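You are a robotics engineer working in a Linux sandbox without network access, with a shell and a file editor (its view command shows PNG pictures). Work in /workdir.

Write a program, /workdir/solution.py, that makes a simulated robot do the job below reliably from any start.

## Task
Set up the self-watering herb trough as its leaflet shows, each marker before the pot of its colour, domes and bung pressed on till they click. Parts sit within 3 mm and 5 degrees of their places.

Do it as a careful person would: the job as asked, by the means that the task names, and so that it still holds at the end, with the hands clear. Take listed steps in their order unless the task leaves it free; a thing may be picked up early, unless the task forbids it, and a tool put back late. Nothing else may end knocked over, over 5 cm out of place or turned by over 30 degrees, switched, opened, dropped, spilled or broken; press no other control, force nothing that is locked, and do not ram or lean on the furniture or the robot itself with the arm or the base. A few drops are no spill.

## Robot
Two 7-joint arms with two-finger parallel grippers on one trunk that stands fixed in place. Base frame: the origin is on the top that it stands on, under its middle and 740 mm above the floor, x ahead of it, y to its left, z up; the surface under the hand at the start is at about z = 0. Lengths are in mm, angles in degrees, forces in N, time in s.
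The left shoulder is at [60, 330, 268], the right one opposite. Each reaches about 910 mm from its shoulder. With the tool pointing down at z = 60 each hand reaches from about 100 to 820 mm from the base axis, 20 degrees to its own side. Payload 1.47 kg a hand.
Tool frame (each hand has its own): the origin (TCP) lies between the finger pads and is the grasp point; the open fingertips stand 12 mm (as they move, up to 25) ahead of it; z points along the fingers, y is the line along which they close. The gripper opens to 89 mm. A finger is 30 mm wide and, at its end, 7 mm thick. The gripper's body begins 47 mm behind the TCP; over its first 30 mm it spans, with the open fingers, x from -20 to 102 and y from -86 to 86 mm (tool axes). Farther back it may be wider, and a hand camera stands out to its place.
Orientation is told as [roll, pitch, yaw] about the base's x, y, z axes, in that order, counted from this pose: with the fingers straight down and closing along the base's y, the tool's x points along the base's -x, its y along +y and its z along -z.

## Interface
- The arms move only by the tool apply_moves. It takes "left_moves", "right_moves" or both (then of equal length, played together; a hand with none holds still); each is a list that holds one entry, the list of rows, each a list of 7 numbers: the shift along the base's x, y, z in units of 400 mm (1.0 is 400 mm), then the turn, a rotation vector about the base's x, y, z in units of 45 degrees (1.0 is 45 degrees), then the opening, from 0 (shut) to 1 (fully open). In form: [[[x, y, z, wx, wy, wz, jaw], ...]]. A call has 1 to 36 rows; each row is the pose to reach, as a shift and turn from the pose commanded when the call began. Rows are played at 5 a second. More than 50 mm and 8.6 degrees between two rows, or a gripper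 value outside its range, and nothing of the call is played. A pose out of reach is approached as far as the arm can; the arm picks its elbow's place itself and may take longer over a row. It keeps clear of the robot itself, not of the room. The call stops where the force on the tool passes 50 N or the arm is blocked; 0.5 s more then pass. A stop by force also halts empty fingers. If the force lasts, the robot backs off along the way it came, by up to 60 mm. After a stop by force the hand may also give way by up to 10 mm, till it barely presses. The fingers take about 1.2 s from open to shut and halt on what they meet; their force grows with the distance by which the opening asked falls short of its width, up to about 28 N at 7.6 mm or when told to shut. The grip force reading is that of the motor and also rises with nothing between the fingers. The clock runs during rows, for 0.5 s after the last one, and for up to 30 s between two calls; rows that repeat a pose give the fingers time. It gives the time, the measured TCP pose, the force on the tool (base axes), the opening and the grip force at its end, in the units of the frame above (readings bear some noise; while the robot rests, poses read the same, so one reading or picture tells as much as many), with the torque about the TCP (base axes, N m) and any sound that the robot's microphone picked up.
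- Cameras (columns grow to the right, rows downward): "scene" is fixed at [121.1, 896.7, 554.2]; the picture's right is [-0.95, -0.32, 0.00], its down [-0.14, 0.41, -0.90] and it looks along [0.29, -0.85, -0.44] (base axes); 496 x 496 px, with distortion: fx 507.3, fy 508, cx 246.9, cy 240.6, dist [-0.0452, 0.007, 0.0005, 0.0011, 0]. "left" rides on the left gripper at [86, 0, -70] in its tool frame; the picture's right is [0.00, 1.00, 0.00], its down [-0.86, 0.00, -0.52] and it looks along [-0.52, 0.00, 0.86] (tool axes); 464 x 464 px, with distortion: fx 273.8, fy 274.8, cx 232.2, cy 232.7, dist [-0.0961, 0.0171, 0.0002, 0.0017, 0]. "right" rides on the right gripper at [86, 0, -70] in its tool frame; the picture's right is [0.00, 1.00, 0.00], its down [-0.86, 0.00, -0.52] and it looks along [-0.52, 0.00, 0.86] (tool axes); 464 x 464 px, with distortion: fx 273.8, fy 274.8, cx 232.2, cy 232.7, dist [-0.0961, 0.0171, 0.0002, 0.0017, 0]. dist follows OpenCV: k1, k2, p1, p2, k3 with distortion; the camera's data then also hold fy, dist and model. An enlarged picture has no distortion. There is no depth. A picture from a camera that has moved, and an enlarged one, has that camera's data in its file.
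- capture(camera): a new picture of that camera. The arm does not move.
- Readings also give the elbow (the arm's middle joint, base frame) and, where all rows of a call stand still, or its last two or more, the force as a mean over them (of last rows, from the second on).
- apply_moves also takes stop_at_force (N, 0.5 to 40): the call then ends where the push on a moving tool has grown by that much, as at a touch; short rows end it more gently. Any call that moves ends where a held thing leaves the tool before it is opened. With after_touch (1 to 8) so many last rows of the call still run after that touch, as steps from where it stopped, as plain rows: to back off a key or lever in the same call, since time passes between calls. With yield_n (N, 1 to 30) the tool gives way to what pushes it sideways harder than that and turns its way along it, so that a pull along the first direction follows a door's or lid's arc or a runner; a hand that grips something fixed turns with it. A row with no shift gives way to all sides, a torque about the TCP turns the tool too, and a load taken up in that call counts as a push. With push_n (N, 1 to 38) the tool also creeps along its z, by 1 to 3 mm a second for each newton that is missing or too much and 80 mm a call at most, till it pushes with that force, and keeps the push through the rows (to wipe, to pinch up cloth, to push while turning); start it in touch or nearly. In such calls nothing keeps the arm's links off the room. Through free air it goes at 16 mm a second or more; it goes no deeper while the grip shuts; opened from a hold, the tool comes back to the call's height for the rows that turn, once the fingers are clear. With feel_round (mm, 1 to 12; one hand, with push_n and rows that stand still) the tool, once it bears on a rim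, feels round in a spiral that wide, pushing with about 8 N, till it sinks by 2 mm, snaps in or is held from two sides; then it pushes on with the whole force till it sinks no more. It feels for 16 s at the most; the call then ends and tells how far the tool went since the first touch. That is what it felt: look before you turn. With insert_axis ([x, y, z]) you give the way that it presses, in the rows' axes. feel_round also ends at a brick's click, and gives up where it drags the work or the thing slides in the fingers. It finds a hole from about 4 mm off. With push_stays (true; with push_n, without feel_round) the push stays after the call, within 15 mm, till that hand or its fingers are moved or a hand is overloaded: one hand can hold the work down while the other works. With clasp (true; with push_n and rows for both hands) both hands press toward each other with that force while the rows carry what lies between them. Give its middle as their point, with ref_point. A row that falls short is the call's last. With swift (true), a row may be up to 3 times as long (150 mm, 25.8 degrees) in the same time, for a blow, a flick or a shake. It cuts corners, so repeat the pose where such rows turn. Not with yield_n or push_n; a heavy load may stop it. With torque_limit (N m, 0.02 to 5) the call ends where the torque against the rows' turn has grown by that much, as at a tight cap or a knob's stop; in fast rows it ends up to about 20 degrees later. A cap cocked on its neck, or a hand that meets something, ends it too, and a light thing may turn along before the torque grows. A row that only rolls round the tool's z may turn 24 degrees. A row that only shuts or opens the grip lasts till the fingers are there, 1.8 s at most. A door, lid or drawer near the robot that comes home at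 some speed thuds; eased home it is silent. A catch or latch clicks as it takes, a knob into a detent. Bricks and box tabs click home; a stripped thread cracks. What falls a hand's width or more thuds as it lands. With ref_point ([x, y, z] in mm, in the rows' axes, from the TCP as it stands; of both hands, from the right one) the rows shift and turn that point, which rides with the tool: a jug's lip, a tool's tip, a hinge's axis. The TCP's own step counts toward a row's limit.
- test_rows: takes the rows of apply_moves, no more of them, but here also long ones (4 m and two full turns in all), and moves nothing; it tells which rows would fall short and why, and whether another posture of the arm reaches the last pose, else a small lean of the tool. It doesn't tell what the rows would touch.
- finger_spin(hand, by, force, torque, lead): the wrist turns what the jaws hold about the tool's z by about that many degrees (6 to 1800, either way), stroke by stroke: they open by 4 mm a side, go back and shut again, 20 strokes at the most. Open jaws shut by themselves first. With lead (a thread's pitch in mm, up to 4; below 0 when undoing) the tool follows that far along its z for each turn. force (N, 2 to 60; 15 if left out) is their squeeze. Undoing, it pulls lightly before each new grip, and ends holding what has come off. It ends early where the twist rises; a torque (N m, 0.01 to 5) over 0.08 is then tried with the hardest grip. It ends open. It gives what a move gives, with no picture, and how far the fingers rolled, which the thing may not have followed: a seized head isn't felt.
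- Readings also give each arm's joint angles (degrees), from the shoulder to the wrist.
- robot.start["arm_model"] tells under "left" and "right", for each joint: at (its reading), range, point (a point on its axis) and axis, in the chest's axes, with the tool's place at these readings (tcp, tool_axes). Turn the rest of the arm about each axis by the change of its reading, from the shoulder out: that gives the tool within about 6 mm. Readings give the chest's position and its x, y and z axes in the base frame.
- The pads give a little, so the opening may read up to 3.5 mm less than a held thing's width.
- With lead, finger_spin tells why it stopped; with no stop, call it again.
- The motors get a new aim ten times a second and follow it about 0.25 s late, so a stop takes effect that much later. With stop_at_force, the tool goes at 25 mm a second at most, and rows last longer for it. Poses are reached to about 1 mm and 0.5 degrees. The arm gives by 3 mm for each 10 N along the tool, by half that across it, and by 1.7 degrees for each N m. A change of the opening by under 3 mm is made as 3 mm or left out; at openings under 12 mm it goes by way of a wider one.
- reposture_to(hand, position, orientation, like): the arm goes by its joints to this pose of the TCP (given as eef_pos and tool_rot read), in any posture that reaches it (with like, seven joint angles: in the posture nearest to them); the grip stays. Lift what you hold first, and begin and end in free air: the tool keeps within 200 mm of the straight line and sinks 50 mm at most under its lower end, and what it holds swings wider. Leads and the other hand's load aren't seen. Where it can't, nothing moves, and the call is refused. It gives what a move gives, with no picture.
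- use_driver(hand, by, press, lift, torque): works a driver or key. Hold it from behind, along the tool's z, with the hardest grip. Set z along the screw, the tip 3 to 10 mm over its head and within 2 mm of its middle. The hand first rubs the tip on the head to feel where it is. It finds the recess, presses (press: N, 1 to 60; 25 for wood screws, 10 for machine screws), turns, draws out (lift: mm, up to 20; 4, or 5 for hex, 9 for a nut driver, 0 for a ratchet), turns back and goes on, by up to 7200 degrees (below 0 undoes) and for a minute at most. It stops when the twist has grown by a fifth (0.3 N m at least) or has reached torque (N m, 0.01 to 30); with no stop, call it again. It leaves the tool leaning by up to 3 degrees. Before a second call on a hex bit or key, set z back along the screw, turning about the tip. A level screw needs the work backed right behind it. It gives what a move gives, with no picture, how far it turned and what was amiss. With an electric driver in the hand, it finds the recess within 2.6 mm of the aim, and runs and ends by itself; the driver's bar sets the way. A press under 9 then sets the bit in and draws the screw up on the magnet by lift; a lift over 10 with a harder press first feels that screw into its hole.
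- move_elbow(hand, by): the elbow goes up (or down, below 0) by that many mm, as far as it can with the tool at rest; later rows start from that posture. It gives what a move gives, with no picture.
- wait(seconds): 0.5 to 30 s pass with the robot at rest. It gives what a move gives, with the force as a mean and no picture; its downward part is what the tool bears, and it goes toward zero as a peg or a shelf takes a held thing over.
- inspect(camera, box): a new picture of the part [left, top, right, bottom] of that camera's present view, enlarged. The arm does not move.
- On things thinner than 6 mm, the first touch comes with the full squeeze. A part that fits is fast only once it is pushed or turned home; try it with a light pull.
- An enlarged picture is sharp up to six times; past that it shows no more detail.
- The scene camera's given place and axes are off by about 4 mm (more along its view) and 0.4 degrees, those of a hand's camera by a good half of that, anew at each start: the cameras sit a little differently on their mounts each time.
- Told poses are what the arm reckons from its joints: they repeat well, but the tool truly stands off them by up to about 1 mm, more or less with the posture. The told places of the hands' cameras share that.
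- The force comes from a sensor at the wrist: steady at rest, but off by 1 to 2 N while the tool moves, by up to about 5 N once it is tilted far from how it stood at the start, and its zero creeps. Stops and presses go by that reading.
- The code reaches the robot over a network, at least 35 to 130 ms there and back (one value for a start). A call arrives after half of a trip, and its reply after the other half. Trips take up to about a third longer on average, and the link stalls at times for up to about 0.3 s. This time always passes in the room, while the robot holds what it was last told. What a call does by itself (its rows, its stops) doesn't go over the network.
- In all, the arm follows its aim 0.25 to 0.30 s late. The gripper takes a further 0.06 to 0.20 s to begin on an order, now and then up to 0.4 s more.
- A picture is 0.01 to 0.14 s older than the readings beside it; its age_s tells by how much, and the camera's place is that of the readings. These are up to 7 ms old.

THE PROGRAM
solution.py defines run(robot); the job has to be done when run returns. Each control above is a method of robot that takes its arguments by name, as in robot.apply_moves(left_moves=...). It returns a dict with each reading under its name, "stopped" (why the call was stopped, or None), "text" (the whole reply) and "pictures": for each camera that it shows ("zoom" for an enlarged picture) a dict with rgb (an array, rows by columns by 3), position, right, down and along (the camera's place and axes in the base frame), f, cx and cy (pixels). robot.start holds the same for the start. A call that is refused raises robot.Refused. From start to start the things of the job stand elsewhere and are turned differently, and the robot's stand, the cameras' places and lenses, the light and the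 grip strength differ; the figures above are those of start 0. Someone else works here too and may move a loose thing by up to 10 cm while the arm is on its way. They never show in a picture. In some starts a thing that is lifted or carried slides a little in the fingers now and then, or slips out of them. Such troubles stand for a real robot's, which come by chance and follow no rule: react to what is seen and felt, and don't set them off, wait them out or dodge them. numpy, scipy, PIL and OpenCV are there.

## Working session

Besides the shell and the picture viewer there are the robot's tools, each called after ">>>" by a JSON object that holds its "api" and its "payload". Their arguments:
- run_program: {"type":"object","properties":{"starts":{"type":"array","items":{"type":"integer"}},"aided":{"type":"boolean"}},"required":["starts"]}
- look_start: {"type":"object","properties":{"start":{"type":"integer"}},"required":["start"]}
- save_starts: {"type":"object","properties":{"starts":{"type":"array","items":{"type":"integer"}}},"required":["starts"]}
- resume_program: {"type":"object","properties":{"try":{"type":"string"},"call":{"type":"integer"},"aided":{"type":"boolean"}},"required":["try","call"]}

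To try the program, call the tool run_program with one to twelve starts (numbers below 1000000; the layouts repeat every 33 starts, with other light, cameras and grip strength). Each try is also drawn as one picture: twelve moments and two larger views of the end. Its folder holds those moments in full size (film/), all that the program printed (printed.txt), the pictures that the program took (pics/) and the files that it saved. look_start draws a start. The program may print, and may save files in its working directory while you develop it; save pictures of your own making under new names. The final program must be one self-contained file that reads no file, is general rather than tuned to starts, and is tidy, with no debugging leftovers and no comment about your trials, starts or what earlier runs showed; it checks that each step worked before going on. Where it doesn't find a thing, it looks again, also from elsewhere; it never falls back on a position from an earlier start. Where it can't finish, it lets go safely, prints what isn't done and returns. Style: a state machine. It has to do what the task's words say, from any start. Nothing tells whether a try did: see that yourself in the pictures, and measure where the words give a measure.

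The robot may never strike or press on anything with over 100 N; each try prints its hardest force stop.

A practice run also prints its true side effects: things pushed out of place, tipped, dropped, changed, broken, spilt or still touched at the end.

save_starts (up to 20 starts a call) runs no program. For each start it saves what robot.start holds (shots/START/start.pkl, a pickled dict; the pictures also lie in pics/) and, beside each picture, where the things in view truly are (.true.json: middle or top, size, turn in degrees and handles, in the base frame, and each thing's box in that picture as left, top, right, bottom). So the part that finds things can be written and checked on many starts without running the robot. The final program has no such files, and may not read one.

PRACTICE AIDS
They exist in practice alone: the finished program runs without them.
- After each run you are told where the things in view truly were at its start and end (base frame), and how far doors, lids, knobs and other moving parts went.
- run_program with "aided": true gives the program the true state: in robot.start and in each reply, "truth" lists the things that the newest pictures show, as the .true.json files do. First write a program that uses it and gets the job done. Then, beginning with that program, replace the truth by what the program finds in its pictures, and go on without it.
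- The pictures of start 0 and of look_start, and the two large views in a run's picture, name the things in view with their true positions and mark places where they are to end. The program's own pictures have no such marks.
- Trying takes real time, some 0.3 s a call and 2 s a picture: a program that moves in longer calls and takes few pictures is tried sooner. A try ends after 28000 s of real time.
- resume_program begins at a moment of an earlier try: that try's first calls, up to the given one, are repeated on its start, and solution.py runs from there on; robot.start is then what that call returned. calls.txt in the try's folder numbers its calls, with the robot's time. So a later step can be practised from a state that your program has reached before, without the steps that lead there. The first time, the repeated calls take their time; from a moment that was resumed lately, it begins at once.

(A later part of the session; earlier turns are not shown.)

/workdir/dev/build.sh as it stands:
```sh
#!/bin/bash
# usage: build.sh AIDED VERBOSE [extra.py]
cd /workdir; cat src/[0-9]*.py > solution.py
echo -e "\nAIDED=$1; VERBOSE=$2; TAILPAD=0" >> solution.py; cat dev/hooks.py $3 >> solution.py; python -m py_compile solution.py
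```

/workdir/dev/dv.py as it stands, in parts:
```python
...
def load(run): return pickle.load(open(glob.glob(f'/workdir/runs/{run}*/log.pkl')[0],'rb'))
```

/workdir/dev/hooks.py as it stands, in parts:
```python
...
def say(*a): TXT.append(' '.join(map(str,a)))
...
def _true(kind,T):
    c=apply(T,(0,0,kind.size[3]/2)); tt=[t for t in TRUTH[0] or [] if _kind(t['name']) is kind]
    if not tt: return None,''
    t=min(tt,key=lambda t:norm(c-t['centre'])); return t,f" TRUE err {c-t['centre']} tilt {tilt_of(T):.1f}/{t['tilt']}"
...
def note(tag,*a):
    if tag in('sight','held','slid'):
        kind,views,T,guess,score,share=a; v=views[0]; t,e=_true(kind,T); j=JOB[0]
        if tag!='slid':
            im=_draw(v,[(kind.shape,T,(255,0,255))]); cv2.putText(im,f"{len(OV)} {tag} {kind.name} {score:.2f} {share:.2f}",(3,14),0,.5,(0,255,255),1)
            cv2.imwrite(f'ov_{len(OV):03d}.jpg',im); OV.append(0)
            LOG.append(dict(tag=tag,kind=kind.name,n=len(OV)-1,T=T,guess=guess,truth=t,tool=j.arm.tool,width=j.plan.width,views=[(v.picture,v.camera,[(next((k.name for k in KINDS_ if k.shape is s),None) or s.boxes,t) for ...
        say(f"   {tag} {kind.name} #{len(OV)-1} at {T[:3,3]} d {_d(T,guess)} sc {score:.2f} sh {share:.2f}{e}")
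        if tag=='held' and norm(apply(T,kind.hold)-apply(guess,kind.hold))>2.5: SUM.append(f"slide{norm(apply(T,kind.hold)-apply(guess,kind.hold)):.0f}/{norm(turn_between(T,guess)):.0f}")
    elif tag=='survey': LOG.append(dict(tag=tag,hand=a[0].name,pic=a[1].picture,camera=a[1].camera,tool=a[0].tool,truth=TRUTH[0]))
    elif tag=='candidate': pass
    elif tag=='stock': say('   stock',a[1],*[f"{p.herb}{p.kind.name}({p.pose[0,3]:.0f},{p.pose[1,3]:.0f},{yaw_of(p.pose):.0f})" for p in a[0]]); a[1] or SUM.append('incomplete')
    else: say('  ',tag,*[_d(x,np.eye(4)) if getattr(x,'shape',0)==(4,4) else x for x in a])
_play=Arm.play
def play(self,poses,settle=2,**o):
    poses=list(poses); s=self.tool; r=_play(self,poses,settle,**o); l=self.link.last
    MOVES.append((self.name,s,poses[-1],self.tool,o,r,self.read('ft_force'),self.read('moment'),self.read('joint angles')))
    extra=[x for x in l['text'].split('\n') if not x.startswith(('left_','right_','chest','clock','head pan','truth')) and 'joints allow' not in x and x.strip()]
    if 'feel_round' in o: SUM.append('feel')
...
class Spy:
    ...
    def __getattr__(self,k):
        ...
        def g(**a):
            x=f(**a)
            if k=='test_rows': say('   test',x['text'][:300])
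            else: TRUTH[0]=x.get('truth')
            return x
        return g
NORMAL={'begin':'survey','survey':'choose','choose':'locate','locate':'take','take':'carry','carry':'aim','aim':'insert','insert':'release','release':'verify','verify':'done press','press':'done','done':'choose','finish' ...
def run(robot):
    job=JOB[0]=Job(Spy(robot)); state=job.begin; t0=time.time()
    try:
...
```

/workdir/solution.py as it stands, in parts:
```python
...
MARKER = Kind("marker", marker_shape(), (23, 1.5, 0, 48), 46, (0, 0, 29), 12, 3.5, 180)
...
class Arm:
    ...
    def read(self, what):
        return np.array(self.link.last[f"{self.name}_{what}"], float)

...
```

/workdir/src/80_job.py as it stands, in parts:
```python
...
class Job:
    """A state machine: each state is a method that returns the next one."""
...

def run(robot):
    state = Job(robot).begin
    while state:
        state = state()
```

```bash
cd /workdir; cat src/10_geom.py src/20_shapes.py src/30_vision.py src/40_parts.py
```

```text
import itertools
import re
from dataclasses import dataclass, replace

import cv2
import numpy as np
from scipy.spatial.transform import Rotation

# ---------------------------------------------------------------- poses (4 x 4; mm, degrees)

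UP = np.array([0.0, 0.0, 1.0])


def pose(xyz=(0, 0, 0), rot=None):
    T = np.eye(4)
    T[:3, 3] = xyz
    if rot is not None:
        T[:3, :3] = rot
    return T


def rotvec(v):
    return Rotation.from_rotvec(np.asarray(v, float), degrees=True).as_matrix()


def turn_between(a, b):
    """Rotation vector, in base axes, that turns pose a into pose b."""
    return Rotation.from_matrix(b[:3, :3] @ a[:3, :3].T).as_rotvec(degrees=True)


def standing(x, y, z=0.0, yaw=0.0):
    return pose((x, y, z), rotvec((0, 0, yaw)))


def moved(T, shift=(0, 0, 0), turn=(0, 0, 0), pivot=(0, 0, 0)):
    """T shifted along the base axes and turned about a point given in its own frame."""
    rot = rotvec(turn) @ T[:3, :3]
    return pose(T[:3, 3] + shift + (T[:3, :3] - rot) @ pivot, rot)


def raised(T, dz):
    return moved(T, (0, 0, dz))


def inv(T):
    return pose(-T[:3, :3].T @ T[:3, 3], T[:3, :3].T)


def apply(T, points):
    return np.asarray(points, float) @ T[:3, :3].T + T[:3, 3]


def norm(v):
    return np.linalg.norm(v, axis=-1)


def unit(v):
    return v / (norm(v)[..., None] + 1e-12)


def wrap(angle, period=360.0):
    return (angle + period / 2) % period - period / 2


def heading(v):
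    return np.degrees(np.arctan2(v[1], v[0]))


def yaw_of(T):
    return heading(T[:3, 0])


def tilt_of(T):
    return np.degrees(np.arccos(np.clip(T[2, 2], -1, 1)))


def gap(a, b):
    """Level distance between two poses."""
    return norm(a[:2, 3] - b[:2, 3])


# ---------------------------------------------------------------- shapes
# An outline is an array of rows [point, tangent] in the shape's own frame.

def line(a, b, step=2.0):
    a, b = np.array(a, float), np.array(b, float)
    n = max(2, int(norm(b - a) / step))
    points = a + (np.arange(n)[:, None] + 0.5) / n * (b - a)
    return np.c_[points, np.tile(unit(b - a), (n, 1))]


def ring(x, y, z, radius, step=2.0):
    t = np.linspace(0, 2 * np.pi, max(16, int(2 * np.pi * radius / step)), endpoint=False)
    c, s, o = np.cos(t), np.sin(t), np.zeros_like(t)
    return np.c_[x + radius * c, y + radius * s, z + o, -s, c, o]


def frame(x, y, z, length, width, corner=0.0, step=2.0):
    a, b = length / 2, width / 2
    sides = []
    for s in (-1, 1):
        sides.append(line((x - a + corner, y + s * b, z), (x + a - corner, y + s * b, z), step))
        sides.append(line((x + s * a, y - b + corner, z), (x + s * a, y + b - corner, z), step))
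    return np.vstack(sides)


def box_points(low, high, step):
    """A grid of points through a box."""
    ticks = [np.linspace(a, b, int(np.ceil((b - a) / step)) + 1) for a, b in zip(low, high)]
    return np.array(list(itertools.product(*ticks)))


def behind_boxes(points, eye, boxes):
    """Which points are hidden from the eye by boxes given as (low corner, high corner)."""
    ray = eye - points
    ray = np.where(np.abs(ray) < 1e-9, 1e-9, ray)
    hidden = np.zeros(len(points), bool)
    for low, high in boxes:
        a, b = (np.array(low) - points) / ray, (np.array(high) - points) / ray
        enter, leave = np.minimum(a, b).max(1), np.maximum(a, b).min(1)
        hidden |= (enter < leave) & (leave > 0) & (enter < 1)
    return hidden


class Blocky:
    """A shape with fixed edges; its boxes hide the edges behind them."""

    def __init__(self, edges, boxes=()):
        self.edges = np.vstack(edges)
        self.boxes = [(np.array(low) + 0.3, np.array(high) - 0.3) for low, high in boxes]

    def outline(self, eye):
        return self.edges[~self.hides(self.edges[:, :3], eye)]

    def hides(self, points, eye):
        return behind_boxes(points, eye, self.boxes)


class Round:
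    """A solid turned about z. Its profile lists (radius, height) from the foot upward."""

    def __init__(self, profile, rings=(), flanks=None, step=1.5):
        self.r, self.z = np.array(profile, float).T
        self.z = self.z + 1e-4 * np.arange(len(self.z))
        self.rings = np.vstack([ring(0, 0, z, r, step) for r, z in list(profile) + list(rings)])
        self.flanks = flanks or [p for p in zip(profile, profile[1:]) if p[1][1] - p[0][1] > 4]
        self.step = step

    def outline(self, eye):
        parts = [self.rings]
        for (r0, z0), (r1, z1) in self.flanks:
            at_eye = r0 + (r1 - r0) * (eye[2] - z0) / (z1 - z0)
            if abs(at_eye) < 0.95 * norm(eye[:2]):
                for side in (-1, 1):
                    t = np.arctan2(eye[1], eye[0]) + side * np.arccos(at_eye / norm(eye[:2]))
                    c, s = np.cos(t), np.sin(t)
                    parts.append(line((r0 * c, r0 * s, z0), (r1 * c, r1 * s, z1), self.step))
        edges = np.vstack(parts)
        return edges[~self.hides(edges[:, :3], eye)]

    def hides(self, points, eye):
        way = np.geomspace(0.7, 90, 24)[:, None, None] * unit(eye - points) + points
        radius = np.interp(way[..., 2], self.z, self.r, left=-1, right=-1)
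        return (norm(way[..., :2]) < radius - 0.15).any(0)


# ---------------------------------------------------------------- pictures and shape fitting

SWELL = 0.1     # blur and glare make a thing look wider or narrower by about this much


class View:
    """A picture and the pose of its camera (x right, y down, z along the view)."""

    def __init__(self, picture, camera, screens=()):
        self.picture, self.rgb = picture, picture["rgb"]
        self.camera, self.eye = camera, camera[:3, 3]
        self.focal = np.array([picture["f"], picture.get("fy", picture["f"])])
        self.centre = np.array([picture["cx"], picture["cy"]]) - 0.5
        self.dist = np.array(picture.get("dist", np.zeros(5)), float)
        self.screens = list(screens)
        self.size = np.array(self.rgb.shape[1::-1])
        self.level = (self.rgb / (np.median(self.rgb) + 25)).astype(np.float32)
        self.soft = cv2.GaussianBlur(self.level, (0, 0), 0.8)
        self.cache = {}

    def seen_from(self, camera):
        return View(self.picture, camera)

    def behind(self, screens):
        """The same view with more shapes, given with their poses, that hide what is behind them."""
        return View(self.picture, self.camera, self.screens + screens)

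    def project(self, points):
        local = (points - self.eye) @ self.camera[:3, :3]
        depth = np.maximum(local[..., 2], 1e-3)
        u, v = np.clip(local[..., 0] / depth, -3, 3), np.clip(local[..., 1] / depth, -3, 3)
        if self.dist.any():
            k1, k2, p1, p2, k3 = self.dist
            r2 = u * u + v * v
            g = 1 + r2 * (k1 + r2 * (k2 + r2 * k3))
            u, v = (u * g + 2 * p1 * u * v + p2 * (r2 + 2 * u * u),
                    v * g + p1 * (r2 + 2 * v * v) + 2 * p2 * u * v)
        return np.stack([u, v], -1) * self.focal + self.centre

    def on_level(self, pixels, z):
        """The points at height z that these pixels show."""
        flat = (np.array(pixels, float).reshape(-1, 1, 2) - self.centre) / self.focal
        flat = cv2.undistortPoints(flat, np.eye(3), self.dist)[:, 0]
        rays = np.c_[flat, np.ones(len(flat))] @ self.camera[:3, :3].T
        return self.eye + rays * ((z - self.eye[2]) / np.minimum(rays[:, 2], -1e-3))[:, None]

    def scale(self, points):
        """Pixels to a millimetre."""
        return self.focal[0] / np.maximum((points - self.eye) @ self.camera[:3, 2], 1.0)

    def shows(self, points, margin=3):
        uv = self.project(points)
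        seen = ((uv > margin) & (uv < self.size - 1 - margin)).all(-1)
        for shape, T in self.screens:
            back = inv(T)
            seen &= ~shape.hides(apply(back, points), apply(back, self.eye))
        return seen

    def edge_field(self, blur):
        """Per pixel the edge's doubled direction, of length 1 where the edge is strong."""
        if blur not in self.cache:
            tone = cv2.GaussianBlur(np.log(self.level + 0.17), (0, 0), blur)
            gx, gy = (cv2.Sobel(tone, cv2.CV_32F, *d) * (blur / 8) for d in ((1, 0), (0, 1)))
            xx, xy, yy = (gx * gx).sum(2), (gx * gy).sum(2), (gy * gy).sum(2)
            self.cache[blur] = np.dstack([xx - yy, 2 * xy]) / (xx + yy + 0.035 ** 2)[..., None]
        return self.cache[blur]

    def trace(self, shape, T):
        """The shape's visible edge points (base frame), their pixels and their normals."""
        edges = shape.outline(apply(inv(T), self.eye))
        points, tangents = apply(T, edges[:, :3]), edges[:, 3:] @ T[:3, :3].T
        seen = self.shows(points)
        points, tangents = points[seen], tangents[seen]
        uv = self.project(points)
        along = unit(self.project(points + 0.1 * tangents) - uv)
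        return points, uv, np.c_[-along[:, 1], along[:, 0]]


def sample(image, uv):
    """Image values at an (n, m, 2) array of pixels."""
    return cv2.remap(image, uv.astype(np.float32), None, cv2.INTER_LINEAR,
                     borderMode=cv2.BORDER_REPLICATE)


def agreement(view, shape, T, shifts, slack):
    """For each shift of the shape the mean agreement of its outline with the picture's edges."""
    points, uv, normals = view.trace(shape, T)
    if len(points) < 12:
        return np.zeros(len(shifts)), 0
    keep = np.linspace(0, len(points) - 1, min(len(points), 240)).astype(int)
    points, (nx, ny) = points[keep], normals[keep].T
    blur = float(np.clip(np.round(slack * np.median(view.scale(points)) * 2) / 2, 0.7, 6))
    found = sample(view.edge_field(blur), view.project(points + shifts[:, None]))
    return (found[..., 0] * (nx * nx - ny * ny) + found[..., 1] * (2 * nx * ny)).mean(1), len(uv)


def search(views, shape, starts, reach, step, axes=((1, 0, 0), (0, 1, 0))):
    """The best pose among the starts and their shifts on a grid, short ones first, and its score."""
    counts = np.ceil(np.broadcast_to(reach, len(axes)) / step)
    ticks = [np.arange(-n, n + 1) * step for n in counts]
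    shifts = np.array(list(itertools.product(*ticks))) @ np.array(axes, float)
    best, best_score = starts[0], -1.0
    for T in starts:
        scores, counts = zip(*(agreement(v, shape, T, shifts, 0.45 * step) for v in views))
        total = np.array(counts) @ np.array(scores) / max(sum(counts), 1) - 0.004 * norm(shifts)
        if total.max() > best_score:
            best, best_score = moved(T, shifts[total.argmax()]), total.max()
    return best, best_score


def match(views, shape, T, slack=0.8):
    """How well the shape's outline lies on the pictures' edges, up to 1."""
    return search(views, shape, [T], 0, slack)[1]


def nearest_edges(view, uv, normals, reach):
    """Along each normal the offset (pixels) of the strongest edge near by, and whether one is."""
    t = np.arange(-np.ceil(reach) - 1.5, np.ceil(reach) + 1.6, 0.5)
    strip = sample(view.soft, uv[:, None] + t[:, None] * normals[:, None])
    slope, t = norm(strip[:, 2:] - strip[:, :-2]), t[1:-1]
    peak = (slope[:, 1:-1] >= slope[:, :-2]) & (slope[:, 1:-1] > slope[:, 2:])
    worth = peak * np.sqrt(slope[:, 1:-1]) * np.exp(-0.7 * (t[1:-1] / reach) ** 2)
    rows, k = np.arange(len(uv)), worth.argmax(1) + 1
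    a, b, c = slope[rows, k - 1], slope[rows, k], slope[rows, k + 1]
    offset = t[k] + 0.25 * np.clip((a - c) / np.minimum(a - 2 * b + c, -1e-9), -2, 2)
    return offset, peak[rows, k - 1] & (b > 0.018)


def refine(views, shape, start, loose, reaches=(2.0, 1.2, 0.8, 0.6, 0.5), prior=None, axes=None,
           pivot=(0, 0, 0)):
    """Fits the shape's pose to the pictures' edges.

    loose tells how far the pose may lie from the prior: three shifts of the shape's pivot and three
    turns about it, along the given axes. Returns the pose and the share of the outline found.
    """
    prior = start if prior is None else prior
    axes = np.eye(3) if axes is None else axes
    stiffness = np.diag(1 / np.maximum([*loose, SWELL], 1e-3) ** 2)
    T, share = start, 0.0
    for reach in reaches:
        rows, misses, spans, total = [], [], [], 0
        for view in views:
            points, uv, normals = view.trace(shape, T)
            if len(points) < 6:
                continue
            scale = np.median(view.scale(points))
            span = max(reach * scale, 1.2)
            offset, found = nearest_edges(view, uv, normals, span)
            pull = np.stack([((view.project(points + 0.1 * a) - uv) * normals).sum(1) * 10
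                             for a in axes.T], 1)
            lever = np.cross((points - apply(T, pivot)) @ axes, pull) * np.pi / 180
            outward = unit(apply(inv(T), points) * (1, 1, 0)) @ T[:3, :3].T @ axes
            rows.append(np.c_[pull, lever, (outward * pull).sum(1)][found] / scale)
            misses.append(offset[found] / scale)
            spans.append(np.full(found.sum(), span / scale))
            total += len(points)
        if sum(map(len, misses)) < 8:
            return T, 0.0
        J, miss, span = np.vstack(rows), np.concatenate(misses), np.concatenate(spans)
        away = np.r_[(apply(T, pivot) - apply(prior, pivot)) @ axes, turn_between(prior, T) @ axes, 0]
        step = np.zeros(7)
        for _ in range(5):
            weight = 1 / (1 + ((miss - J @ step) / (0.3 * span)) ** 2)
            weight *= min(1.0, 60 / len(miss)) / (0.2 * span) ** 2
            step = np.linalg.solve((J.T * weight) @ J + stiffness,
                                   (J.T * weight) @ miss - stiffness @ away)
        T = moved(T, axes @ step[:3], axes @ step[3:6], pivot)
        share = (np.abs(miss - J @ step) < 0.6 * span).sum() / total
    return T, share


# ---------------------------------------------------------------- the kit
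# Each frame lies under the middle of the part's foot. The deck's x points to the bung's end.

HERBS = ("basil", "mint", "thyme")
STATIONS = (-102.0, -24.0, 54.0)
LEDGE, RIM, PLATE, FLOOR, IN_HOLDER = 40.0, 53.0, 8.0, 8.0, 5.0
POT_ROW, MARKER_ROW, FLOAT_HOLE, BUNG_HOLE = 14.0, -40.0, (118.0, 27.0), (116.0, -21.0)


def deck_shape():
    edges = [frame(0, 0, PLATE, 290, 104, 5, 3), ring(*BUNG_HOLE, PLATE, 12.25, 1.5),
             ring(*FLOAT_HOLE, PLATE, 6.25, 1.5)]
    for x in STATIONS:
        edges += [ring(x, POT_ROW, PLATE, 7.25), ring(x, POT_ROW, 18, 27, 3),
                  ring(x, POT_ROW, 18, 24.7, 3), frame(x, MARKER_ROW, 20, 22.1, 12.1, 2, 1.5),
                  frame(x, MARKER_ROW, 20, 12.5, 3.5, 0.6, 1.5)]
    sockets = [((x - 11, MARKER_ROW + y - 2, PLATE - 1), (x + 11, MARKER_ROW + y + 2, 20))
               for x in STATIONS for y in (-4, 4)]
    return Blocky(edges, [((-145, -52, 0), (145, 52, PLATE)), *sockets])


def trough_shape():
    edges = [frame(0, 0, RIM, 308, 122, 5, 4), frame(0, 0, RIM, 291.6, 105.6, 3, 4),
             frame(0, 0, LEDGE, 277.7, 91.7, 3, 6)]
    walls = [((-154, y - 4.1, 0), (154, y + 4.1, RIM)) for y in (-56.9, 56.9)]
    walls += [((x - 4.1, -61, 0), (x + 4.1, 61, RIM)) for x in (-149.9, 149.9)]
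    return Blocky(edges, walls)


def marker_shape():
    edges = []
    for y in (-1.4, 1.4):
        edges += [line((-22, y, 47.8), (22, y, 47.8), 1), line((-4, y, 0.6), (4, y, 0.6), 1)]
        for s in (-1, 1):
            edges += [line((s * 22.9, y, 27), (s * 22.9, y, 47), 1),
                      line((s * 7, y, 26.15), (s * 22, y, 26.15), 1),
                      line((s * 6, y, 3), (s * 6, y, 26), 1)]
    return Blocky(edges, [((-22.9, -1.4, 26.15), (22.9, 1.4, 47.8)), ((-6, -1.4, 0.6), (6, 1.4, 27))])


def stick_shape(radius, chamfer, length):
    return Round([(radius - chamfer, 0), (radius, chamfer), (radius, length - chamfer),
                  (radius - chamfer, length)], step=1.0)


def on_leaflet(x, z):
    return x, -96.5 + 0.51 * z, z


def leaflet_shape():
    corners = [on_leaflet(x, z) for x, z in ((-210, 265), (-210, 2), (210, 2), (210, 265))]
    return Blocky([line(a, b, 6) for a, b in zip(corners, corners[1:])])


@dataclass(eq=False)
class Kind:
    name: str
    shape: object
    size: tuple        # half length, half width, corner radius, height
    width: float       # between the pads
    hold: tuple        # where the fingertips go
    travel: float      # from the first touch to the seat
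    proud: float       # how far above its seat it may stand when it is let go
    period: float = 0  # the turn after which it looks the same; 0 if it is round
    clicks: bool = False


LEAFLET = Kind("leaflet", leaflet_shape(), (210, 97, 0, 265), 0, (), 0, 0, 360)
TROUGH = Kind("trough", trough_shape(), (154, 61, 5, RIM), 0, (), 0, 0, 180)
DECK = Kind("deck", deck_shape(), (145, 52, 5, 20), 54, (STATIONS[1], POT_ROW, 9.5), 13, 3, 360)
WICK = Kind("wick", stick_shape(7.0, 2.0, 67), (7, 7, 7, 67), 14, (0, 0, 52), 40, 5)
FLOAT = Kind("float", stick_shape(5.95, 1.5, 85), (6, 6, 6, 85), 12, (0, 0, 63), 40, 5)
BUNG = Kind("bung", Round([(10.6, 0), (12, 1.5), (12, 8), (16, 8), (16, 20), (14, 22)], step=1.0),
            (16, 16, 16, 22), 32, (0, 0, 11), 8, 4, clicks=True)
POT = Kind("pot", Round([(22.3, 0), (26, 39), (30, 39), (30, 47), (27, 47), (27, 53)], [(24.5, 53)]),
           (30, 30, 30, 76), 60, (0, 0, 31), 27, 3.5)
MARKER = Kind("marker", marker_shape(), (23, 1.5, 0, 48), 46, (0, 0, 29), 12, 3.5, 180)
DOME = Kind("dome", Round([(7.9, 48), (7.9, 61.5), (6.5, 63)], [(30.5, 0), (30.5, 4), (24, 43)],
                          [((7.9, 48), (7.9, 61.5)), ((30.2, 4), (29.9, 37))]),
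            (31, 31, 31, 63), 16, (0, 0, 50), 6, 4.2, clicks=True)
IN_BLOCKS = (WICK, FLOAT, MARKER)
HOLDER = Blocky([np.zeros((0, 6))], [((-26, -26, -5), (26, 26, 17.5))])


@dataclass(eq=False)
class Part:
    kind: Kind
    pose: np.ndarray
    herb: str = ""


@dataclass(eq=False)
class Step:
    """One part to put in; its seat is told in the deck's frame (the deck's in the trough's)."""
    kind: Kind
    seat: np.ndarray
    herb: str = ""
    part: Part = None
    tries: int = 0
    failed: tuple = ()  # the ways of holding the part that came to nothing

    def __str__(self):
        return f"{self.herb} {self.kind.name}".strip()


def leaflet_steps():
    herbs = list(zip(STATIONS, HERBS))
    return ([Step(DECK, standing(0, 0, LEDGE))]
            + [Step(WICK, standing(x, POT_ROW, FLOOR - LEDGE)) for x in STATIONS]
            + [Step(FLOAT, standing(*FLOAT_HOLE, FLOOR - LEDGE)), Step(BUNG, standing(*BUNG_HOLE))]
            + [Step(POT, standing(x, POT_ROW, PLATE), herb) for x, herb in herbs]
            + [Step(MARKER, standing(x, MARKER_ROW, PLATE), herb) for x, herb in herbs]
            + [Step(DOME, standing(x, POT_ROW, PLATE + 47)) for x in STATIONS])
```

```bash
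cd /workdir; cat src/50_arm.py src/60_plan.py
```

```text
# ---------------------------------------------------------------- arms

JAW = 88.8
DOWN = np.diag([1.0, -1.0, -1.0])
MOUNT = pose((85.6, 0, -69.8), rotvec((0, -31.12, 0)) @ rotvec((0, 0, 90)))
UPPER_ARM, FOREARM, WRIST_OUT, WRIST_BACK = 297.7, 351.2, 76.0, 247.0


def fingertip(opening):
    """How far the fingertips stand ahead of the TCP."""
    return np.sqrt(55 ** 2 - (opening / 2 - 8) ** 2) - 29.5


def finger_boxes(opening):
    """Fingers and their links, in the tool's frame."""
    h, tip = opening / 2, fingertip(opening)
    sides = [(15, h, h + 8, tip - 11, tip), (15, h, h + 13, tip - 44, tip - 11),
             (19, h, h + 30, tip - 62, tip - 40), (20, 0, h + 42, -100, tip - 62)]
    return [((-x, min(s * a, s * b), low), (x, max(s * a, s * b), high))
            for x, a, b, low, high in sides for s in (-1, 1)]


def finger_edges():
    """The edges of the open fingers that the hand's camera sees."""
    edges = []
    for s in (-1, 1):
        h = s * JAW / 2
        edges += [line((-12, h, 11.65), (11, h, 11.7), 0.7),
                  line((-14.4, h, 8), (-14.4, h, -14), 0.7),
                  line((14.1, h + s * 2.8, 12.8), (14.1, h + s * 6, 12.8), 0.3),
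                  line((15.1, h + s * 7.7, 8), (15.1, h + s * 7.7, -2), 0.7),
                  line((10.1, h + s * 12.35, -3), (10.1, h + s * 12.45, -16), 0.7)]
    return Blocky(edges)


def ramp(value, easy, hard):
    """0 on the easy side, 1 at the hard limit, and prohibitive past it."""
    t = np.maximum((value - easy) / (hard - easy), 0)
    return np.where(t > 1, 100 * t, t * t)


def between(a, b, step):
    """Poses along the straight way from a to b."""
    shift, turn = b[:3, 3] - a[:3, 3], turn_between(a, b)
    n = int(max(1, np.ceil(norm(shift) / step), np.ceil(norm(turn) / 7.5)))
    return [moved(a, shift * k / n, turn * k / n) for k in range(1, n + 1)]


class Link:
    """The robot and its latest readings."""

    def __init__(self, robot):
        self.robot, self.last, self.clicks = robot, robot.start, 0

    def call(self, control, **arguments):
        self.last = getattr(self.robot, control)(**arguments)
        self.clicks += bool(re.search(r"heard:.*(snap|click)", self.last["text"]))
        return self.last


class Arm:
    def __init__(self, link, name):
        start = link.robot.start
        self.link, self.name, self.side = link, name, 1 if name == "left" else -1
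        self.shoulder, self.far_shoulder = (
            start["chest position"] + start["arm_model"][n]["point"][0] @ np.array(start["chest axes"])
            for n in (name, "right" if name == "left" else "left"))
        self.lens = View(start["pictures"][name], MOUNT)
        self.mount, self.jaw, self.asked = MOUNT, JAW, self.tool

    def read(self, what):
        return np.array(self.link.last[f"{self.name}_{what}"], float)

    @property
    def tool(self):
        turn = Rotation.from_euler("xyz", self.read("tool_rot"), degrees=True).as_matrix()
        return pose(self.read("eef_pos"), turn @ np.diag([-1.0, 1.0, -1.0]))

    @property
    def leaning(self):
        """Whether the elbow has strayed to one side."""
        return abs(self.read("joint angles")[2]) > 35

    # reach

    def posture(self, T):
        """Joint angles with the elbow up, and the wrist's distance from the shoulder."""
        axis = T[:3, 2]
        flange = T[:3, 3] - WRIST_BACK * axis - self.shoulder
        forearm = unit(flange * (1, 1, 0))
        for _ in range(4):
            out = unit(forearm - (forearm @ axis) * axis)
            wrist = flange - WRIST_OUT * out
            span = norm(wrist)
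            d = np.clip(span, 130, UPPER_ARM + FOREARM - 1)
            lift = np.arccos((UPPER_ARM ** 2 + d * d - FOREARM ** 2) / (2 * UPPER_ARM * d))
            fold = np.arccos((UPPER_ARM ** 2 + FOREARM ** 2 - d * d) / (2 * UPPER_ARM * FOREARM))
            q2 = 79.8 - np.degrees(lift + np.arcsin(wrist[2] / span))
            q4 = 202.9 - np.degrees(fold)
            slope = np.radians(q2 + q4)
            forearm = np.sin(slope) * unit(wrist * (1, 1, 0)) + np.cos(slope) * UP
        swing = np.degrees(np.arctan2(out @ T[:3, 1], out @ T[:3, 0]))
        q6 = np.degrees(np.arccos(np.clip(forearm @ axis, -1, 1)))
        return np.array([-self.side * heading(wrist), q2, 0, q4, 0, q6, self.side * swing]), span

    def strain(self, T):
        """How near the pose takes the arm to the ends of its joints, or to the other arm."""
        joints, span = self.posture(T)
        apart = norm((apply(T, (0, 0, -130)) - self.far_shoulder)[:2])
        return float(2 * ramp(span, 175, 105) + 2 * ramp(span, 590, 645) + 3 * ramp(apart, 250, 160)
                     + 2 * ramp(abs(joints[6]), 120, 170) + ramp(joints[5], 25, 10))

    def polar(self, T):
        """Radius, bearing, and the camera's side counted from outward."""
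        arm = T[:2, 3] - self.shoulder[:2]
        joint = self.side * self.posture(T)[0][6]
        return np.array([norm(arm), heading(arm), joint + wrap(yaw_of(T) - heading(arm) - joint)])

    def at(self, radius, bearing, swing, z, tilt=DOWN):
        spot = self.shoulder + rotvec((0, 0, bearing))[:, 0] * radius
        return pose((*spot[:2], z), rotvec((0, 0, bearing + swing)) @ tilt)

    def lookout(self, radius, bearing, z):
        return self.at(radius, self.side * bearing, 0, z)

    def arc(self, start, end, height, pull, count):
        """Poses round the shoulder, none below that height, drawn in by pull half way."""
        a, b = (np.r_[self.polar(T), max(T[2, 3], height)] for T in (start, end))
        tilts = [pose(rot=rotvec((0, 0, -yaw_of(T))) @ T[:3, :3]) for T in (start, end)]
        lean, way = turn_between(*tilts), []
        for t in np.linspace(0, 1, count):
            radius, bearing, swing, z = a + t * (b - a)
            radius = max(radius - pull * np.sin(np.pi * t), min(a[0], b[0], 300))
            way.append(self.at(radius, bearing, swing, z, rotvec(lean * t) @ tilts[0][:3, :3]))
        return way

    def route(self, start, end, height, pull):
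        """Up, over and down, in steps that the robot takes as rows."""
        way = self.arc(start, end, height, pull, 41)
        kept = [start, way[0]]
        for T, after in zip(way[1:], way[2:]):
            if len(between(kept[-1], after, 45)) > 1:
                kept.append(T)
        kept += [way[-1], end]
        return [T for p, q in zip(kept, kept[1:]) for T in between(p, q, 45)]

    # moves

    def row(self, T):
        return [*((T[:3, 3] - self.asked[:3, 3]) / 400).tolist(),
                *(turn_between(self.asked, T) / 45).tolist(), self.jaw / JAW]

    def reaches(self, stops, height):
        """Asks the robot whether the arm gets to these poses in turn, going over at that height."""
        way = []
        for start, end in zip([self.asked, *stops], stops):
            way += [*self.arc(start, end, height, 0, 6), end]
        reply = self.link.robot.test_rows(**{f"{self.name}_moves": [[self.row(T) for T in way]]})
        return "fall short" not in reply["text"]

    def play(self, poses, settle=2, **options):
        """Goes through the poses; returns why it didn't get to the last one, or None."""
        poses = list(poses) + [poses[-1]] * settle
        while poses:
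            rows = []
            while poses and len(rows) < 36 and norm(turn_between(self.asked, poses[0])) < 165:
                T = poses.pop(0)
                rows.append(self.row(T))
            reply = self.link.call("apply_moves", **{f"{self.name}_moves": [rows]}, **options)
            miss, twist = self.tool[:3, 3] - T[:3, 3], turn_between(T, self.tool)
            self.asked = moved(T, 0.25 * miss, 0.25 * twist)
            if reply["stopped"] or norm(miss) > 2 or norm(twist) > 1.5:
                self.asked = self.tool
            if reply["stopped"] or norm(miss) > 8 or norm(twist) > 5:
                return reply["stopped"] or "fell short"
        return None

    def move(self, T, step=40.0, **options):
        return self.play(between(self.asked, T, step), **options)

    def grip(self, opening):
        self.jaw = float(np.clip(opening, 0, JAW))
        self.play([self.asked])
        return float(self.read("opening"))

    def reposture(self, T):
        """Goes by the joints to the pose, elbow up."""
        turn = Rotation.from_matrix(T[:3, :3] @ np.diag([-1.0, 1.0, -1.0]))
        try:
            self.link.call("reposture_to", hand=self.name, position=T[:3, 3].tolist(),
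                           orientation=turn.as_euler("xyz", degrees=True).tolist(),
                           like=self.posture(T)[0].tolist())
        except self.link.robot.Refused:
            return False
        self.asked = moved(T, *((self.tool[:3, 3] - T[:3, 3]) / 4, turn_between(T, self.tool) / 4))
        return True

    # pictures

    def look(self, points=None):
        """The whole view of the hand's camera, or the part of it round the points enlarged."""
        tool, robot = self.tool, self.link.robot
        screens = [(Blocky([np.zeros((0, 6))], finger_boxes(self.read("opening") - 2)), tool)]
        if points is None:
            return View(robot.capture(camera=self.name)["pictures"][self.name], tool @ self.mount, screens)
        uv = self.lens.project(apply(MOUNT @ inv(tool @ self.mount), points))
        uv, full = np.clip(uv, 0, self.lens.size), self.lens.size.min()
        if np.ptp(uv, axis=0).max() > 0.9 * full:
            return self.look()
        half = np.clip(np.ptp(uv, axis=0).max() / 2, full / 12, full / 2)
        middle = np.clip((uv.min(0) + uv.max(0)) / 2, half, self.lens.size - half)
        box = np.r_[middle - half, middle + half].round().astype(int).tolist()
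        return View(robot.inspect(camera=self.name, box=box)["pictures"]["zoom"], tool @ self.mount, screens)

    def calibrate(self):
        """Finds where the camera sits from its view of the open fingers."""
        shape, tool = finger_edges(), self.tool
        views = [self.look(apply(tool, box_points((-22, y - 16, -24), (22, y + 16, 20), 50)))
                 for y in (-50, 50)]
        views = [view.seen_from(MOUNT) for view in views]
        starts = [pose(MOUNT[:3, 2] * along) for along in range(-9, 10)]
        T, _ = search(views, shape, starts, 4, 0.5, MOUNT[:3, :2].T)
        T, share = refine(views, shape, T, (3, 3, 3, 0.15, 0.15, 0.15), (1, 0.7, 0.5, 0.3))
        if share > 0.7:
            self.mount = inv(T) @ MOUNT
        return share > 0.7


# ---------------------------------------------------------------- room and grasps
# An obstacle is an upright prism: (pose, (half length, half width, corner radius, height)).

def hand_points(opening):
    """Points all over the hand, its camera and the wrist."""
    boxes = finger_boxes(opening)
    points = [box_points(low, high, 8 if high[2] > -10 else 14) for low, high in boxes]
    points += [box_points((64, -20, -95), (102, 20, -47), 14),
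               box_points((-42, -64, -150), (64, 64, -80), 26),
               box_points((-36, -36, -290), (36, 36, -170), 40)]
    return np.vstack(points)


def part_points(kind):
    a, b, _, height = kind.size
    return box_points((-a, -b, 0), (a, b, height), 30)


def fixed_prisms(part):
    """What stays on the table: the leaflet, as a flight of steps, and the blocks that parts stand in."""
    if part.kind is LEAFLET:
        return [(part.pose @ standing(0, 8.5 * k), (210, 97 - 8.5 * k, 0, 33.2 * (k + 1)))
                for k in range(8)]
    if part.kind in IN_BLOCKS:
        return [(part.pose, (42, 20, 0, 17) if part.kind is MARKER else (30, 30, 30, 17))]
    return []


def post(xy, radius, height):
    return standing(*xy), (radius, radius, radius, height)


def prisms_of(part):
    T = part.pose
    if part.kind is TROUGH:
        return ([(T, (154, 61, 5, LEDGE + PLATE))]
                + [(T @ standing(0, y), (154, 4.1, 0, RIM)) for y in (-56.9, 56.9)]
                + [(T @ standing(x, 0), (4.1, 61, 0, RIM)) for x in (-149.9, 149.9)])
    if part.kind is POT:
        return [(T, (30, 30, 30, 53)), (T, (23, 23, 23, 76))]
    return [(T, part.kind.size)]


class Room:
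    def __init__(self, prisms):
        self.middle = np.array([T[:2, 3] for T, _ in prisms])[:, None]
        self.axes = np.array([rotvec((0, 0, yaw_of(T)))[:2, :2] for T, _ in prisms])
        sizes = np.array([size for _, size in prisms], float)
        self.core, self.corner = (sizes[:, :2] - sizes[:, 2:3])[:, None], sizes[:, 2:3]
        self.top = sizes[:, 3:] + np.array([[T[2, 3]] for T, _ in prisms])

    def crowding(self, points, easy, hard):
        """How hard the points are pressed for room."""
        beside = norm(np.maximum(np.abs((points[:, :2] - self.middle) @ self.axes) - self.core, 0))
        beside, above = beside - self.corner, points[:, 2] - self.top
        free = np.hypot(np.maximum(beside, 0), np.maximum(above, 0)).min(1)
        return float(ramp(free, easy, hard).sum())


def best_route(arm, room, end, points):
    """The lowest and most direct way to the pose that keeps the points (tool frame) clear."""
    start, routes = arm.asked, []
    low = min(start[2, 3], end[2, 3])
    for extra, rise, pull in sorted((rise + pull, rise, pull) for rise in range(0, 320, 35)
                                    for pull in (0, 80, 180)):
        way = arm.route(start, end, low + rise, pull)
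        level = [T for T in way if T[2, 3] > low + rise - 1]
        cost = max(room.crowding(apply(T, points), 30, 1) + 0.3 * arm.strain(T) for T in level)
        routes.append((cost + extra / 800, way))
        if min(cost for cost, _ in routes) <= extra / 800 + 0.02:
            break
    return min(routes, key=lambda route: route[0])[1]


def tips_at(point, facing, lean, opening):
    """The tool's pose with its fingertips at the point; facing is the side that the camera is on."""
    turn = rotvec((0, 0, facing)) @ rotvec((0, lean, 0)) @ DOWN
    return pose(point - turn[:, 2] * fingertip(opening), turn)


@dataclass(eq=False)
class Plan:
    cost: float
    arm: Arm
    part: Part
    grasp: np.ndarray  # the tool's pose in the part's frame
    width: float       # between the pads
    lean: float
    seat: np.ndarray   # where the part goes, and how it is turned there

    @property
    def way(self):
        return self.arm, self.width, self.lean


def grips_on(kind):
    """Ways to hold a part: width, place of the fingertips, sides for the camera, and a cost."""
    if kind is MARKER:
        return [(kind.width, kind.hold, (90, 270), 0), (3, (0, 0, 36), (0, 180), 6)]
    return [(kind.width, kind.hold, range(0, 360, 15), 0)]


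def plans_for(rooms, part, base, seat):
    """For each arm, grip and lean the best way to bring the part to a seat in the base's frame."""
    kind, plans = part.kind, []
    leans = (0, 10, 20, -12) + ((-6, 15, 25, 30, -18, -25) if kind is MARKER else ())

    def cost(arm, T, points, rise):
        radius, _, swing = arm.polar(T)
        strain = max(arm.strain(T), arm.strain(raised(T, rise))) + radius / 1500 + abs(swing) / 2000
        return strain + (rooms[arm].crowding(apply(T, points), 14, 0.3) if strain < 50 else 0)

    for width, hold, facings, price in grips_on(kind):
        taking, leaving = hand_points(width + 16), hand_points(max(width + 8, 15))
        for arm, lean in itertools.product(rooms, leans):
            tips = np.array(hold) + UP * 12 * abs(np.sin(np.radians(lean)))
            grasps = {f: tips_at(tips, f, lean, width) for f in facings}
            take = {f: cost(arm, part.pose @ G, taking, 70) for f, G in grasps.items()}
            leave = {f: cost(arm, base @ seat @ G, leaving, kind.travel + 60) + (kind is MARKER and f == 90)
                     for f, G in grasps.items()}
            total, a, b = min((take[a] + leave[b], a, b) for a in facings for b in facings
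                              if (b - a) % (kind.period or 15) == 0)
            plans.append(Plan(total + price + (lean / 20) ** 2, arm, part, grasps[a], width, lean,
                              seat @ standing(0, 0, 0, b - a)))
    return plans


def viewpoint(point, facing, height):
    """The tool's pose with its camera that far above the point and a little to one side."""
    side = rotvec((0, 0, facing))
    return pose(point + side @ (0.36 * height - MOUNT[0, 3], 0, height + MOUNT[2, 3]), side @ DOWN)


def plan_press(rooms, top, at_hand):
    """Chooses the arm and the pose in which its shut fingertips rest on the point."""
    points, options = hand_points(0), []
    for arm, lean, facing in itertools.product(rooms, (0, 10, -10), range(0, 360, 15)):
        T = tips_at(top, facing, lean, 0)
        cost = (max(arm.strain(T), arm.strain(raised(T, 50))) + abs(lean) / 4 + (arm is not at_hand)
                + rooms[arm].crowding(apply(T, points), 14, 0.3) + abs(arm.polar(T)[2]) / 500)
        options.append((cost, arm, T))
    return min(options, key=lambda option: option[0])[1:]
```

```bash
cd /workdir; cat src/70_find.py; cat dev/sec.sh dev/ovs.py; ls runs
```

```text
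# ---------------------------------------------------------------- finding things on the table

TABLE = ((-60, -820), (760, 820))
TONE_AXES = np.array([[1 / 3, 1 / 3, 1 / 3], [1, -1, 0], [0.5, 0.5, -1]], np.float32)

# Log colours against the table's wood (lightness, red over green, yellow over blue), and spreads.
TONES = {
    "wood": ((0.0, 0.0, 0.0), (0.7, 0.07, 0.11)),
    "trough": ((-0.05, -0.26, -0.48), (0.6, 0.11, 0.13)),
    "deck": ((0.1, -0.17, -0.37), (0.5, 0.07, 0.09)),
    "leaflet": ((0.25, -0.12, -0.23), (0.5, 0.07, 0.10)),
    "wick": ((0.55, -0.15, -0.30), (0.35, 0.12, 0.18)),
    "float": ((-0.35, 0.8, 0.3), (0.6, 0.45, 0.35)),
    "bung": ((-0.8, -0.16, -0.35), (0.35, 0.11, 0.15)),
    "dome": ((-0.15, -0.56, -0.19), (0.45, 0.25, 0.16)),
    "basil": ((-0.3, 0.42, 0.42), (0.6, 0.27, 0.30)),
    "mint": ((-0.3, -0.75, -0.55), (0.6, 0.45, 0.28)),
    "thyme": ((-0.15, 0.03, 0.75), (0.6, 0.14, 0.50)),
}


def circle(radius, z):
    return ring(0, 0, z, radius, 4)[:, :3]


def border(length, width, z):
    return frame(0, 0, z, length, width, 0, 8)[:, :3]


def stripe(xs, z):
    return [on_leaflet(x, z) for x in xs]


# Points of each kind that show its colour, and points round it that don't.
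PATTERNS = {
    "trough": (border(298, 112, RIM), border(330, 144, RIM)),
    "deck": (border(274, 88, PLATE), border(310, 124, PLATE)),
    "leaflet": (sum((stripe(range(-195, 196, 15), z) for z in (20, 70, 120)), []),
                stripe(range(-195, 196, 30), -20)
                + sum((stripe((-255, -240, -225, 225, 240, 255), z) for z in (20, 70, 120)), [])),
    "wick": (circle(2.5, 70), circle(17, 70)),
    "float": (np.vstack([circle(2, 87), circle(2, 70), circle(2, 47)]), circle(17, 87)),
    "bung": (circle(9, 20), circle(24, 20)),
    "dome": (circle(3, 58), circle(17, 58)),
    "pot": (circle(27.5, 47), np.vstack([circle(12, 47), circle(44, 47)])),
    "marker": (line((-21, 0, 47), (21, 0, 47))[:, :3], border(72, 44, 47)),
}


class Chart:
    """The colours that several views show on level planes over the table."""

    def __init__(self, views, feet):
        self.views, self.planes = views, {}
        self.tones = [self.tones_of(view) for view in views]
        self.clear = [self.clear_of(view) for view in views]
        self.table = self.table_top(feet)

    @staticmethod
    def tones_of(view):
        tones = np.log(view.rgb.astype(np.float32) + 5) @ TONE_AXES.T
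        spots = box_points((60, -620, 0), (600, 620, 0), 12)
        seen = sample(tones, view.project(spots[view.shows(spots)])[None])[0]
        warmth = seen[:, 1] + seen[:, 2]
        wood = np.abs(warmth - np.percentile(warmth, 75)) < 0.07
        return tones - np.median(seen[wood], 0)

    @staticmethod
    def clear_of(view):
        """Where the hand doesn't hide the table."""
        pixels = np.dstack(np.meshgrid(*(np.arange(1.5, n, 4) for n in view.size)))
        clear = view.shows(view.on_level(pixels, 0), 1).reshape(pixels.shape[:2])
        clear = cv2.erode(clear.astype(np.float32), np.ones((3, 3)), borderValue=0)
        return cv2.resize(clear, tuple(view.size.tolist()))

    def table_top(self, feet):
        """A mask of the table: all within the largest stretch of wood but the robot's feet."""
        wood = cv2.erode((self.evidence("wood", 0, 6) > 0.4).astype(np.uint8), np.ones((2, 2)))
        outlines, _ = cv2.findContours(wood, cv2.RETR_EXTERNAL, cv2.CHAIN_APPROX_SIMPLE)
        top = np.zeros(wood.shape, np.float32)
        cv2.fillConvexPoly(top, cv2.convexHull(max(outlines, key=cv2.contourArea)), 1)
        for foot in feet:
            cv2.circle(top, ((foot - TABLE[0]) / 6).round().astype(int)[::-1].tolist(), 15, 0, -1)
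        return top

    def plane(self, z, cell):
        """For each view the tones of the plane's cells, and how much they count."""
        if (z, cell) not in self.planes:
            x, y = np.meshgrid(*(np.arange(a, b, cell) for a, b in zip(*TABLE)), indexing="ij")
            points, layers = np.dstack([x, y, np.full(x.shape, z)]), []
            for view, tones, clear in zip(self.views, self.tones, self.clear):
                uv = view.project(points)
                steep = unit(view.eye - points)[..., 2]
                inside = ((uv > 0) & (uv < view.size - 1)).all(-1)
                weight = sample(clear, uv) * inside * np.maximum(steep - 0.55, 0)
                layers.append((sample(tones, uv).astype(np.float16), weight.astype(np.float16)))
            self.planes[z, cell] = layers
        return self.planes[z, cell]

    def evidence(self, tone, z, cell):
        middle, spread = np.array(TONES[tone], np.float32)
        total, count = np.float32(0), np.float32(0.06)
        for tones, weight in self.plane(z, cell):
            off = (((tones - middle) / spread) ** 2).sum(-1)
            total, count = total + weight / (1 + off ** 3), count + weight.astype(np.float32)
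        return total / count

    def candidates(self, kind, tone):
        """The poses in which the kind's pattern matches best, with their scores."""
        inside, outside = (np.array(points, float) for points in PATTERNS[kind.name])
        points = np.vstack([inside, outside])
        weights = np.r_[np.full(len(inside), 1 / len(inside)), np.full(len(outside), -1 / len(outside))]
        cell, turn = (6, 3) if kind.size[0] > 100 else (3, 12)
        half = int(norm(points[:, :2]).max() / cell) + 1
        levels = {z: self.evidence(tone, z, cell) for z in set(points[:, 2])}
        table = cv2.resize(self.table, levels[points[0, 2]].shape[::-1])
        yaws, scores = np.arange(0, kind.period or 1, turn), []
        for yaw in yaws:
            i, j = (apply(standing(0, 0, 0, yaw), points)[:, :2].T / cell).round().astype(int) + half
            score = 0
            for z, evidence in levels.items():
                kernel = np.zeros((2 * half + 1,) * 2, np.float32)
                np.add.at(kernel, (i, j), weights * (points[:, 2] == z))
                score = score + cv2.filter2D(evidence * table, -1, kernel, borderType=cv2.BORDER_CONSTANT)
            scores.append(score)
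        best, which = np.max(scores, 0), np.argmax(scores, 0)
        peaks = np.argwhere((best >= cv2.dilate(best, np.ones((11, 11)))) & (best > 0.1))
        peaks = sorted(map(tuple, peaks), key=lambda peak: -best[peak])
        foot = IN_HOLDER if kind in IN_BLOCKS else 0
        return [(standing(*(TABLE[0] + cell * np.array(p)), foot, yaws[which[p]]), best[p]) for p in peaks]

    def confirm(self, kind, T):
        """Fits the kind's outline near the pose; returns the pose and how well the edges agree."""
        body = apply(T, part_points(kind))
        worth = [v.shows(body).mean() * (unit(v.eye - T[:3, 3])[2] - 0.5) for v in self.views]
        views = [self.views[k] for k in np.argsort(worth)[::-1][:4] if worth[k] > 0.4 * max(worth)]
        if not views:
            return T, 0.0
        turns = (0, 180) if kind is DECK else (0,)
        turns = [t + d for t in turns for d in ((-2, 0, 2) if kind.period else (0,))]
        big = kind.size[0] > 100
        T, _ = search(views, kind.shape, [moved(T, turn=(0, 0, t)) for t in turns],
                      15 if big else 4, 3 if big else 2)
        T, _ = refine(views, kind.shape, T, (4, 4, 0, 0, 0, 4 if kind.period else 0), (4, 3, 2))
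        return T, match(views, kind.shape, T, 2)

    def find(self, kind, herb, count, taken, ghosts=()):
        """Up to count things of the kind, clear of those already found and of earlier mistakes."""
        ranked = []
        free = ((T, colour) for T, colour in self.candidates(kind, herb or kind.name)
                if not any(overlap(Part(kind, T), other) for other in taken)
                and (kind is not LEAFLET or T[:2, 1] @ unit(T[:2, 3]) > 0.5))
        for T, colour in itertools.islice(free, count + 5):
            T, edges = self.confirm(kind, T)
            note("candidate", kind, herb, T, colour, edges)
            if edges > 0.15 and colour * edges > 0.07 and all(gap(T, G) > 5 for G in ghosts):
                ranked.append((colour * edges, Part(kind, T, herb)))
        found = []
        for _, part in sorted(ranked, key=lambda entry: -entry[0]):
            if not any(overlap(part, other) for other in found):
                found.append(part)
        return found[:count]


def overlap(a, b):
    """Whether the middle of one thing lies on the other."""
    return any((np.abs(apply(inv(p.pose), q.pose[:3, 3])[:2]) < np.array(p.kind.size[:2]) + 8).all()
               for p, q in ((a, b), (b, a)))


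#!/bin/bash
# usage: sec.sh run regex [maxlines]  - prints the log sections whose header matches
awk -v p="$2" '/^==/{on=($0~p)} on' /workdir/runs/$1/log.txt | grep -v '^   slid' | sed -E 's/ +/ /g; s/\[ /[/g; s/the force on the tool changed by as much as was asked.*/touch/' | cut -c1-${4:-230} | head -${3:-60}
import sys,cv2,numpy as np
r=sys.argv[1]; ims=[cv2.resize(cv2.imread(f'/workdir/runs/{r}/ov_{int(n):03d}.jpg'),(400,400)) for n in sys.argv[2:]]
c=4 if len(ims)>6 else 3 if len(ims)>4 else len(ims)
ims+=[ims[0]*0]*(-len(ims)%c)
cv2.imwrite('/tmp/a.png',np.vstack([np.hstack(ims[i:i+c]) for i in range(0,len(ims),c)]))
002_start1
004_start0
005_start0
006_start0
007_start3
008_start0
008_start10
008_start17
008_start3
009_start8
010_start0
011_start0
012_start0
013_start0
014_start34
014_start35
014_start37
014_start38
014_start39
014_start40
015_start0
015_start34
015_start35
016_start101
016_start103
016_start104
016_start105
016_start106
016_start108
016_start110
016_start111
016_start112
016_start113
016_start114
016_start115
017_start115
018_start115
019_start115
020_start4
```

```bash
cd /workdir; python - <<'E'
import re
s=open('dev/hooks.py').read()
s=s.replace("""NORMAL={'begin':'survey','survey':'choose','choose':'locate','locate':'take','take':'carry','carry':'aim','aim':'insert','insert':'release','release':'verify','verify':'done press','press':'done','done':'choose','finish':'None'}""",
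"""NORMAL={'begin':'survey','survey':'choose','choose':'locate review','locate':'take','take':'lift','lift':'carry','carry':'aim','aim':'insert','insert':'release','release':'verify','verify':'done press','press':'done','done':'choose','review':'finish','finish':'None','straighten':'release'}""")
s=s.replace("""    elif tag=='candidate': pass
""","""    elif tag=='candidate': pass
    elif tag=='there':
        say(f"   there {a[0].name} {a[1]:.2f}")
        if a[1]<0.42: SUM.append(f"there-{a[0].name}{a[1]:.2f}")
    elif tag=='off':
        off,tilt,kind,T=a; t,e=_true(kind,T); say(f"   off {kind.name} {off} tilt {tilt:.1f}{e}")
        if kind is MARKER and (tilt>2 or (t and t['tilt']>2)): SUM.append(f"lean{tilt:.0f}/{t and t['tilt']}")
""")
s=s.replace("""            else: TRUTH[0]=x.get('truth')
""","""            else:
                TRUTH[0]=x.get('truth')
                for t in TRUTH[0] or []:
                    key=(t['name'],*np.round(np.array(t['centre'])/20))
                    if t.get('tilt',0)>35 and key not in SEEN: SEEN.add(key); say('   LYING',t['name'],t['centre'],t['tilt']); SUM.append(f"LYING({t['name']},{t['centre']},{t['tilt']})")
""")
s=s.replace("PICS={}","SEEN=set()")
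open('dev/hooks.py','w').write(s)
s=open('src/80_job.py').read()
s=s.replace("""def run(robot):
    state = Job(robot).begin
    while state:
        state = state()""","""def run(robot):
    job = Job(robot)
    state = job.begin
    while state:
        try:
            state = state()
        except robot.Refused as refusal:
            print(f"The robot refused a call: {refusal}")
            state = None if state == job.finish else job.finish""")
open('src/80_job.py','w').write(s)
E
dev/build.sh 1 0; python -c "
import json;d=json.load(open('shots/0/pics/000_scene.true.json')) if 0 else None
" ; ls shots/0/pics; python -m pyflakes solution.py 2>&1 | head
```

```text
000_left.json
000_left.png
000_left.true.json
000_right.json
000_right.png
000_right.true.json
000_scene.json
000_scene.png
000_scene.true.json
python3.13: No module named pyflakes
```

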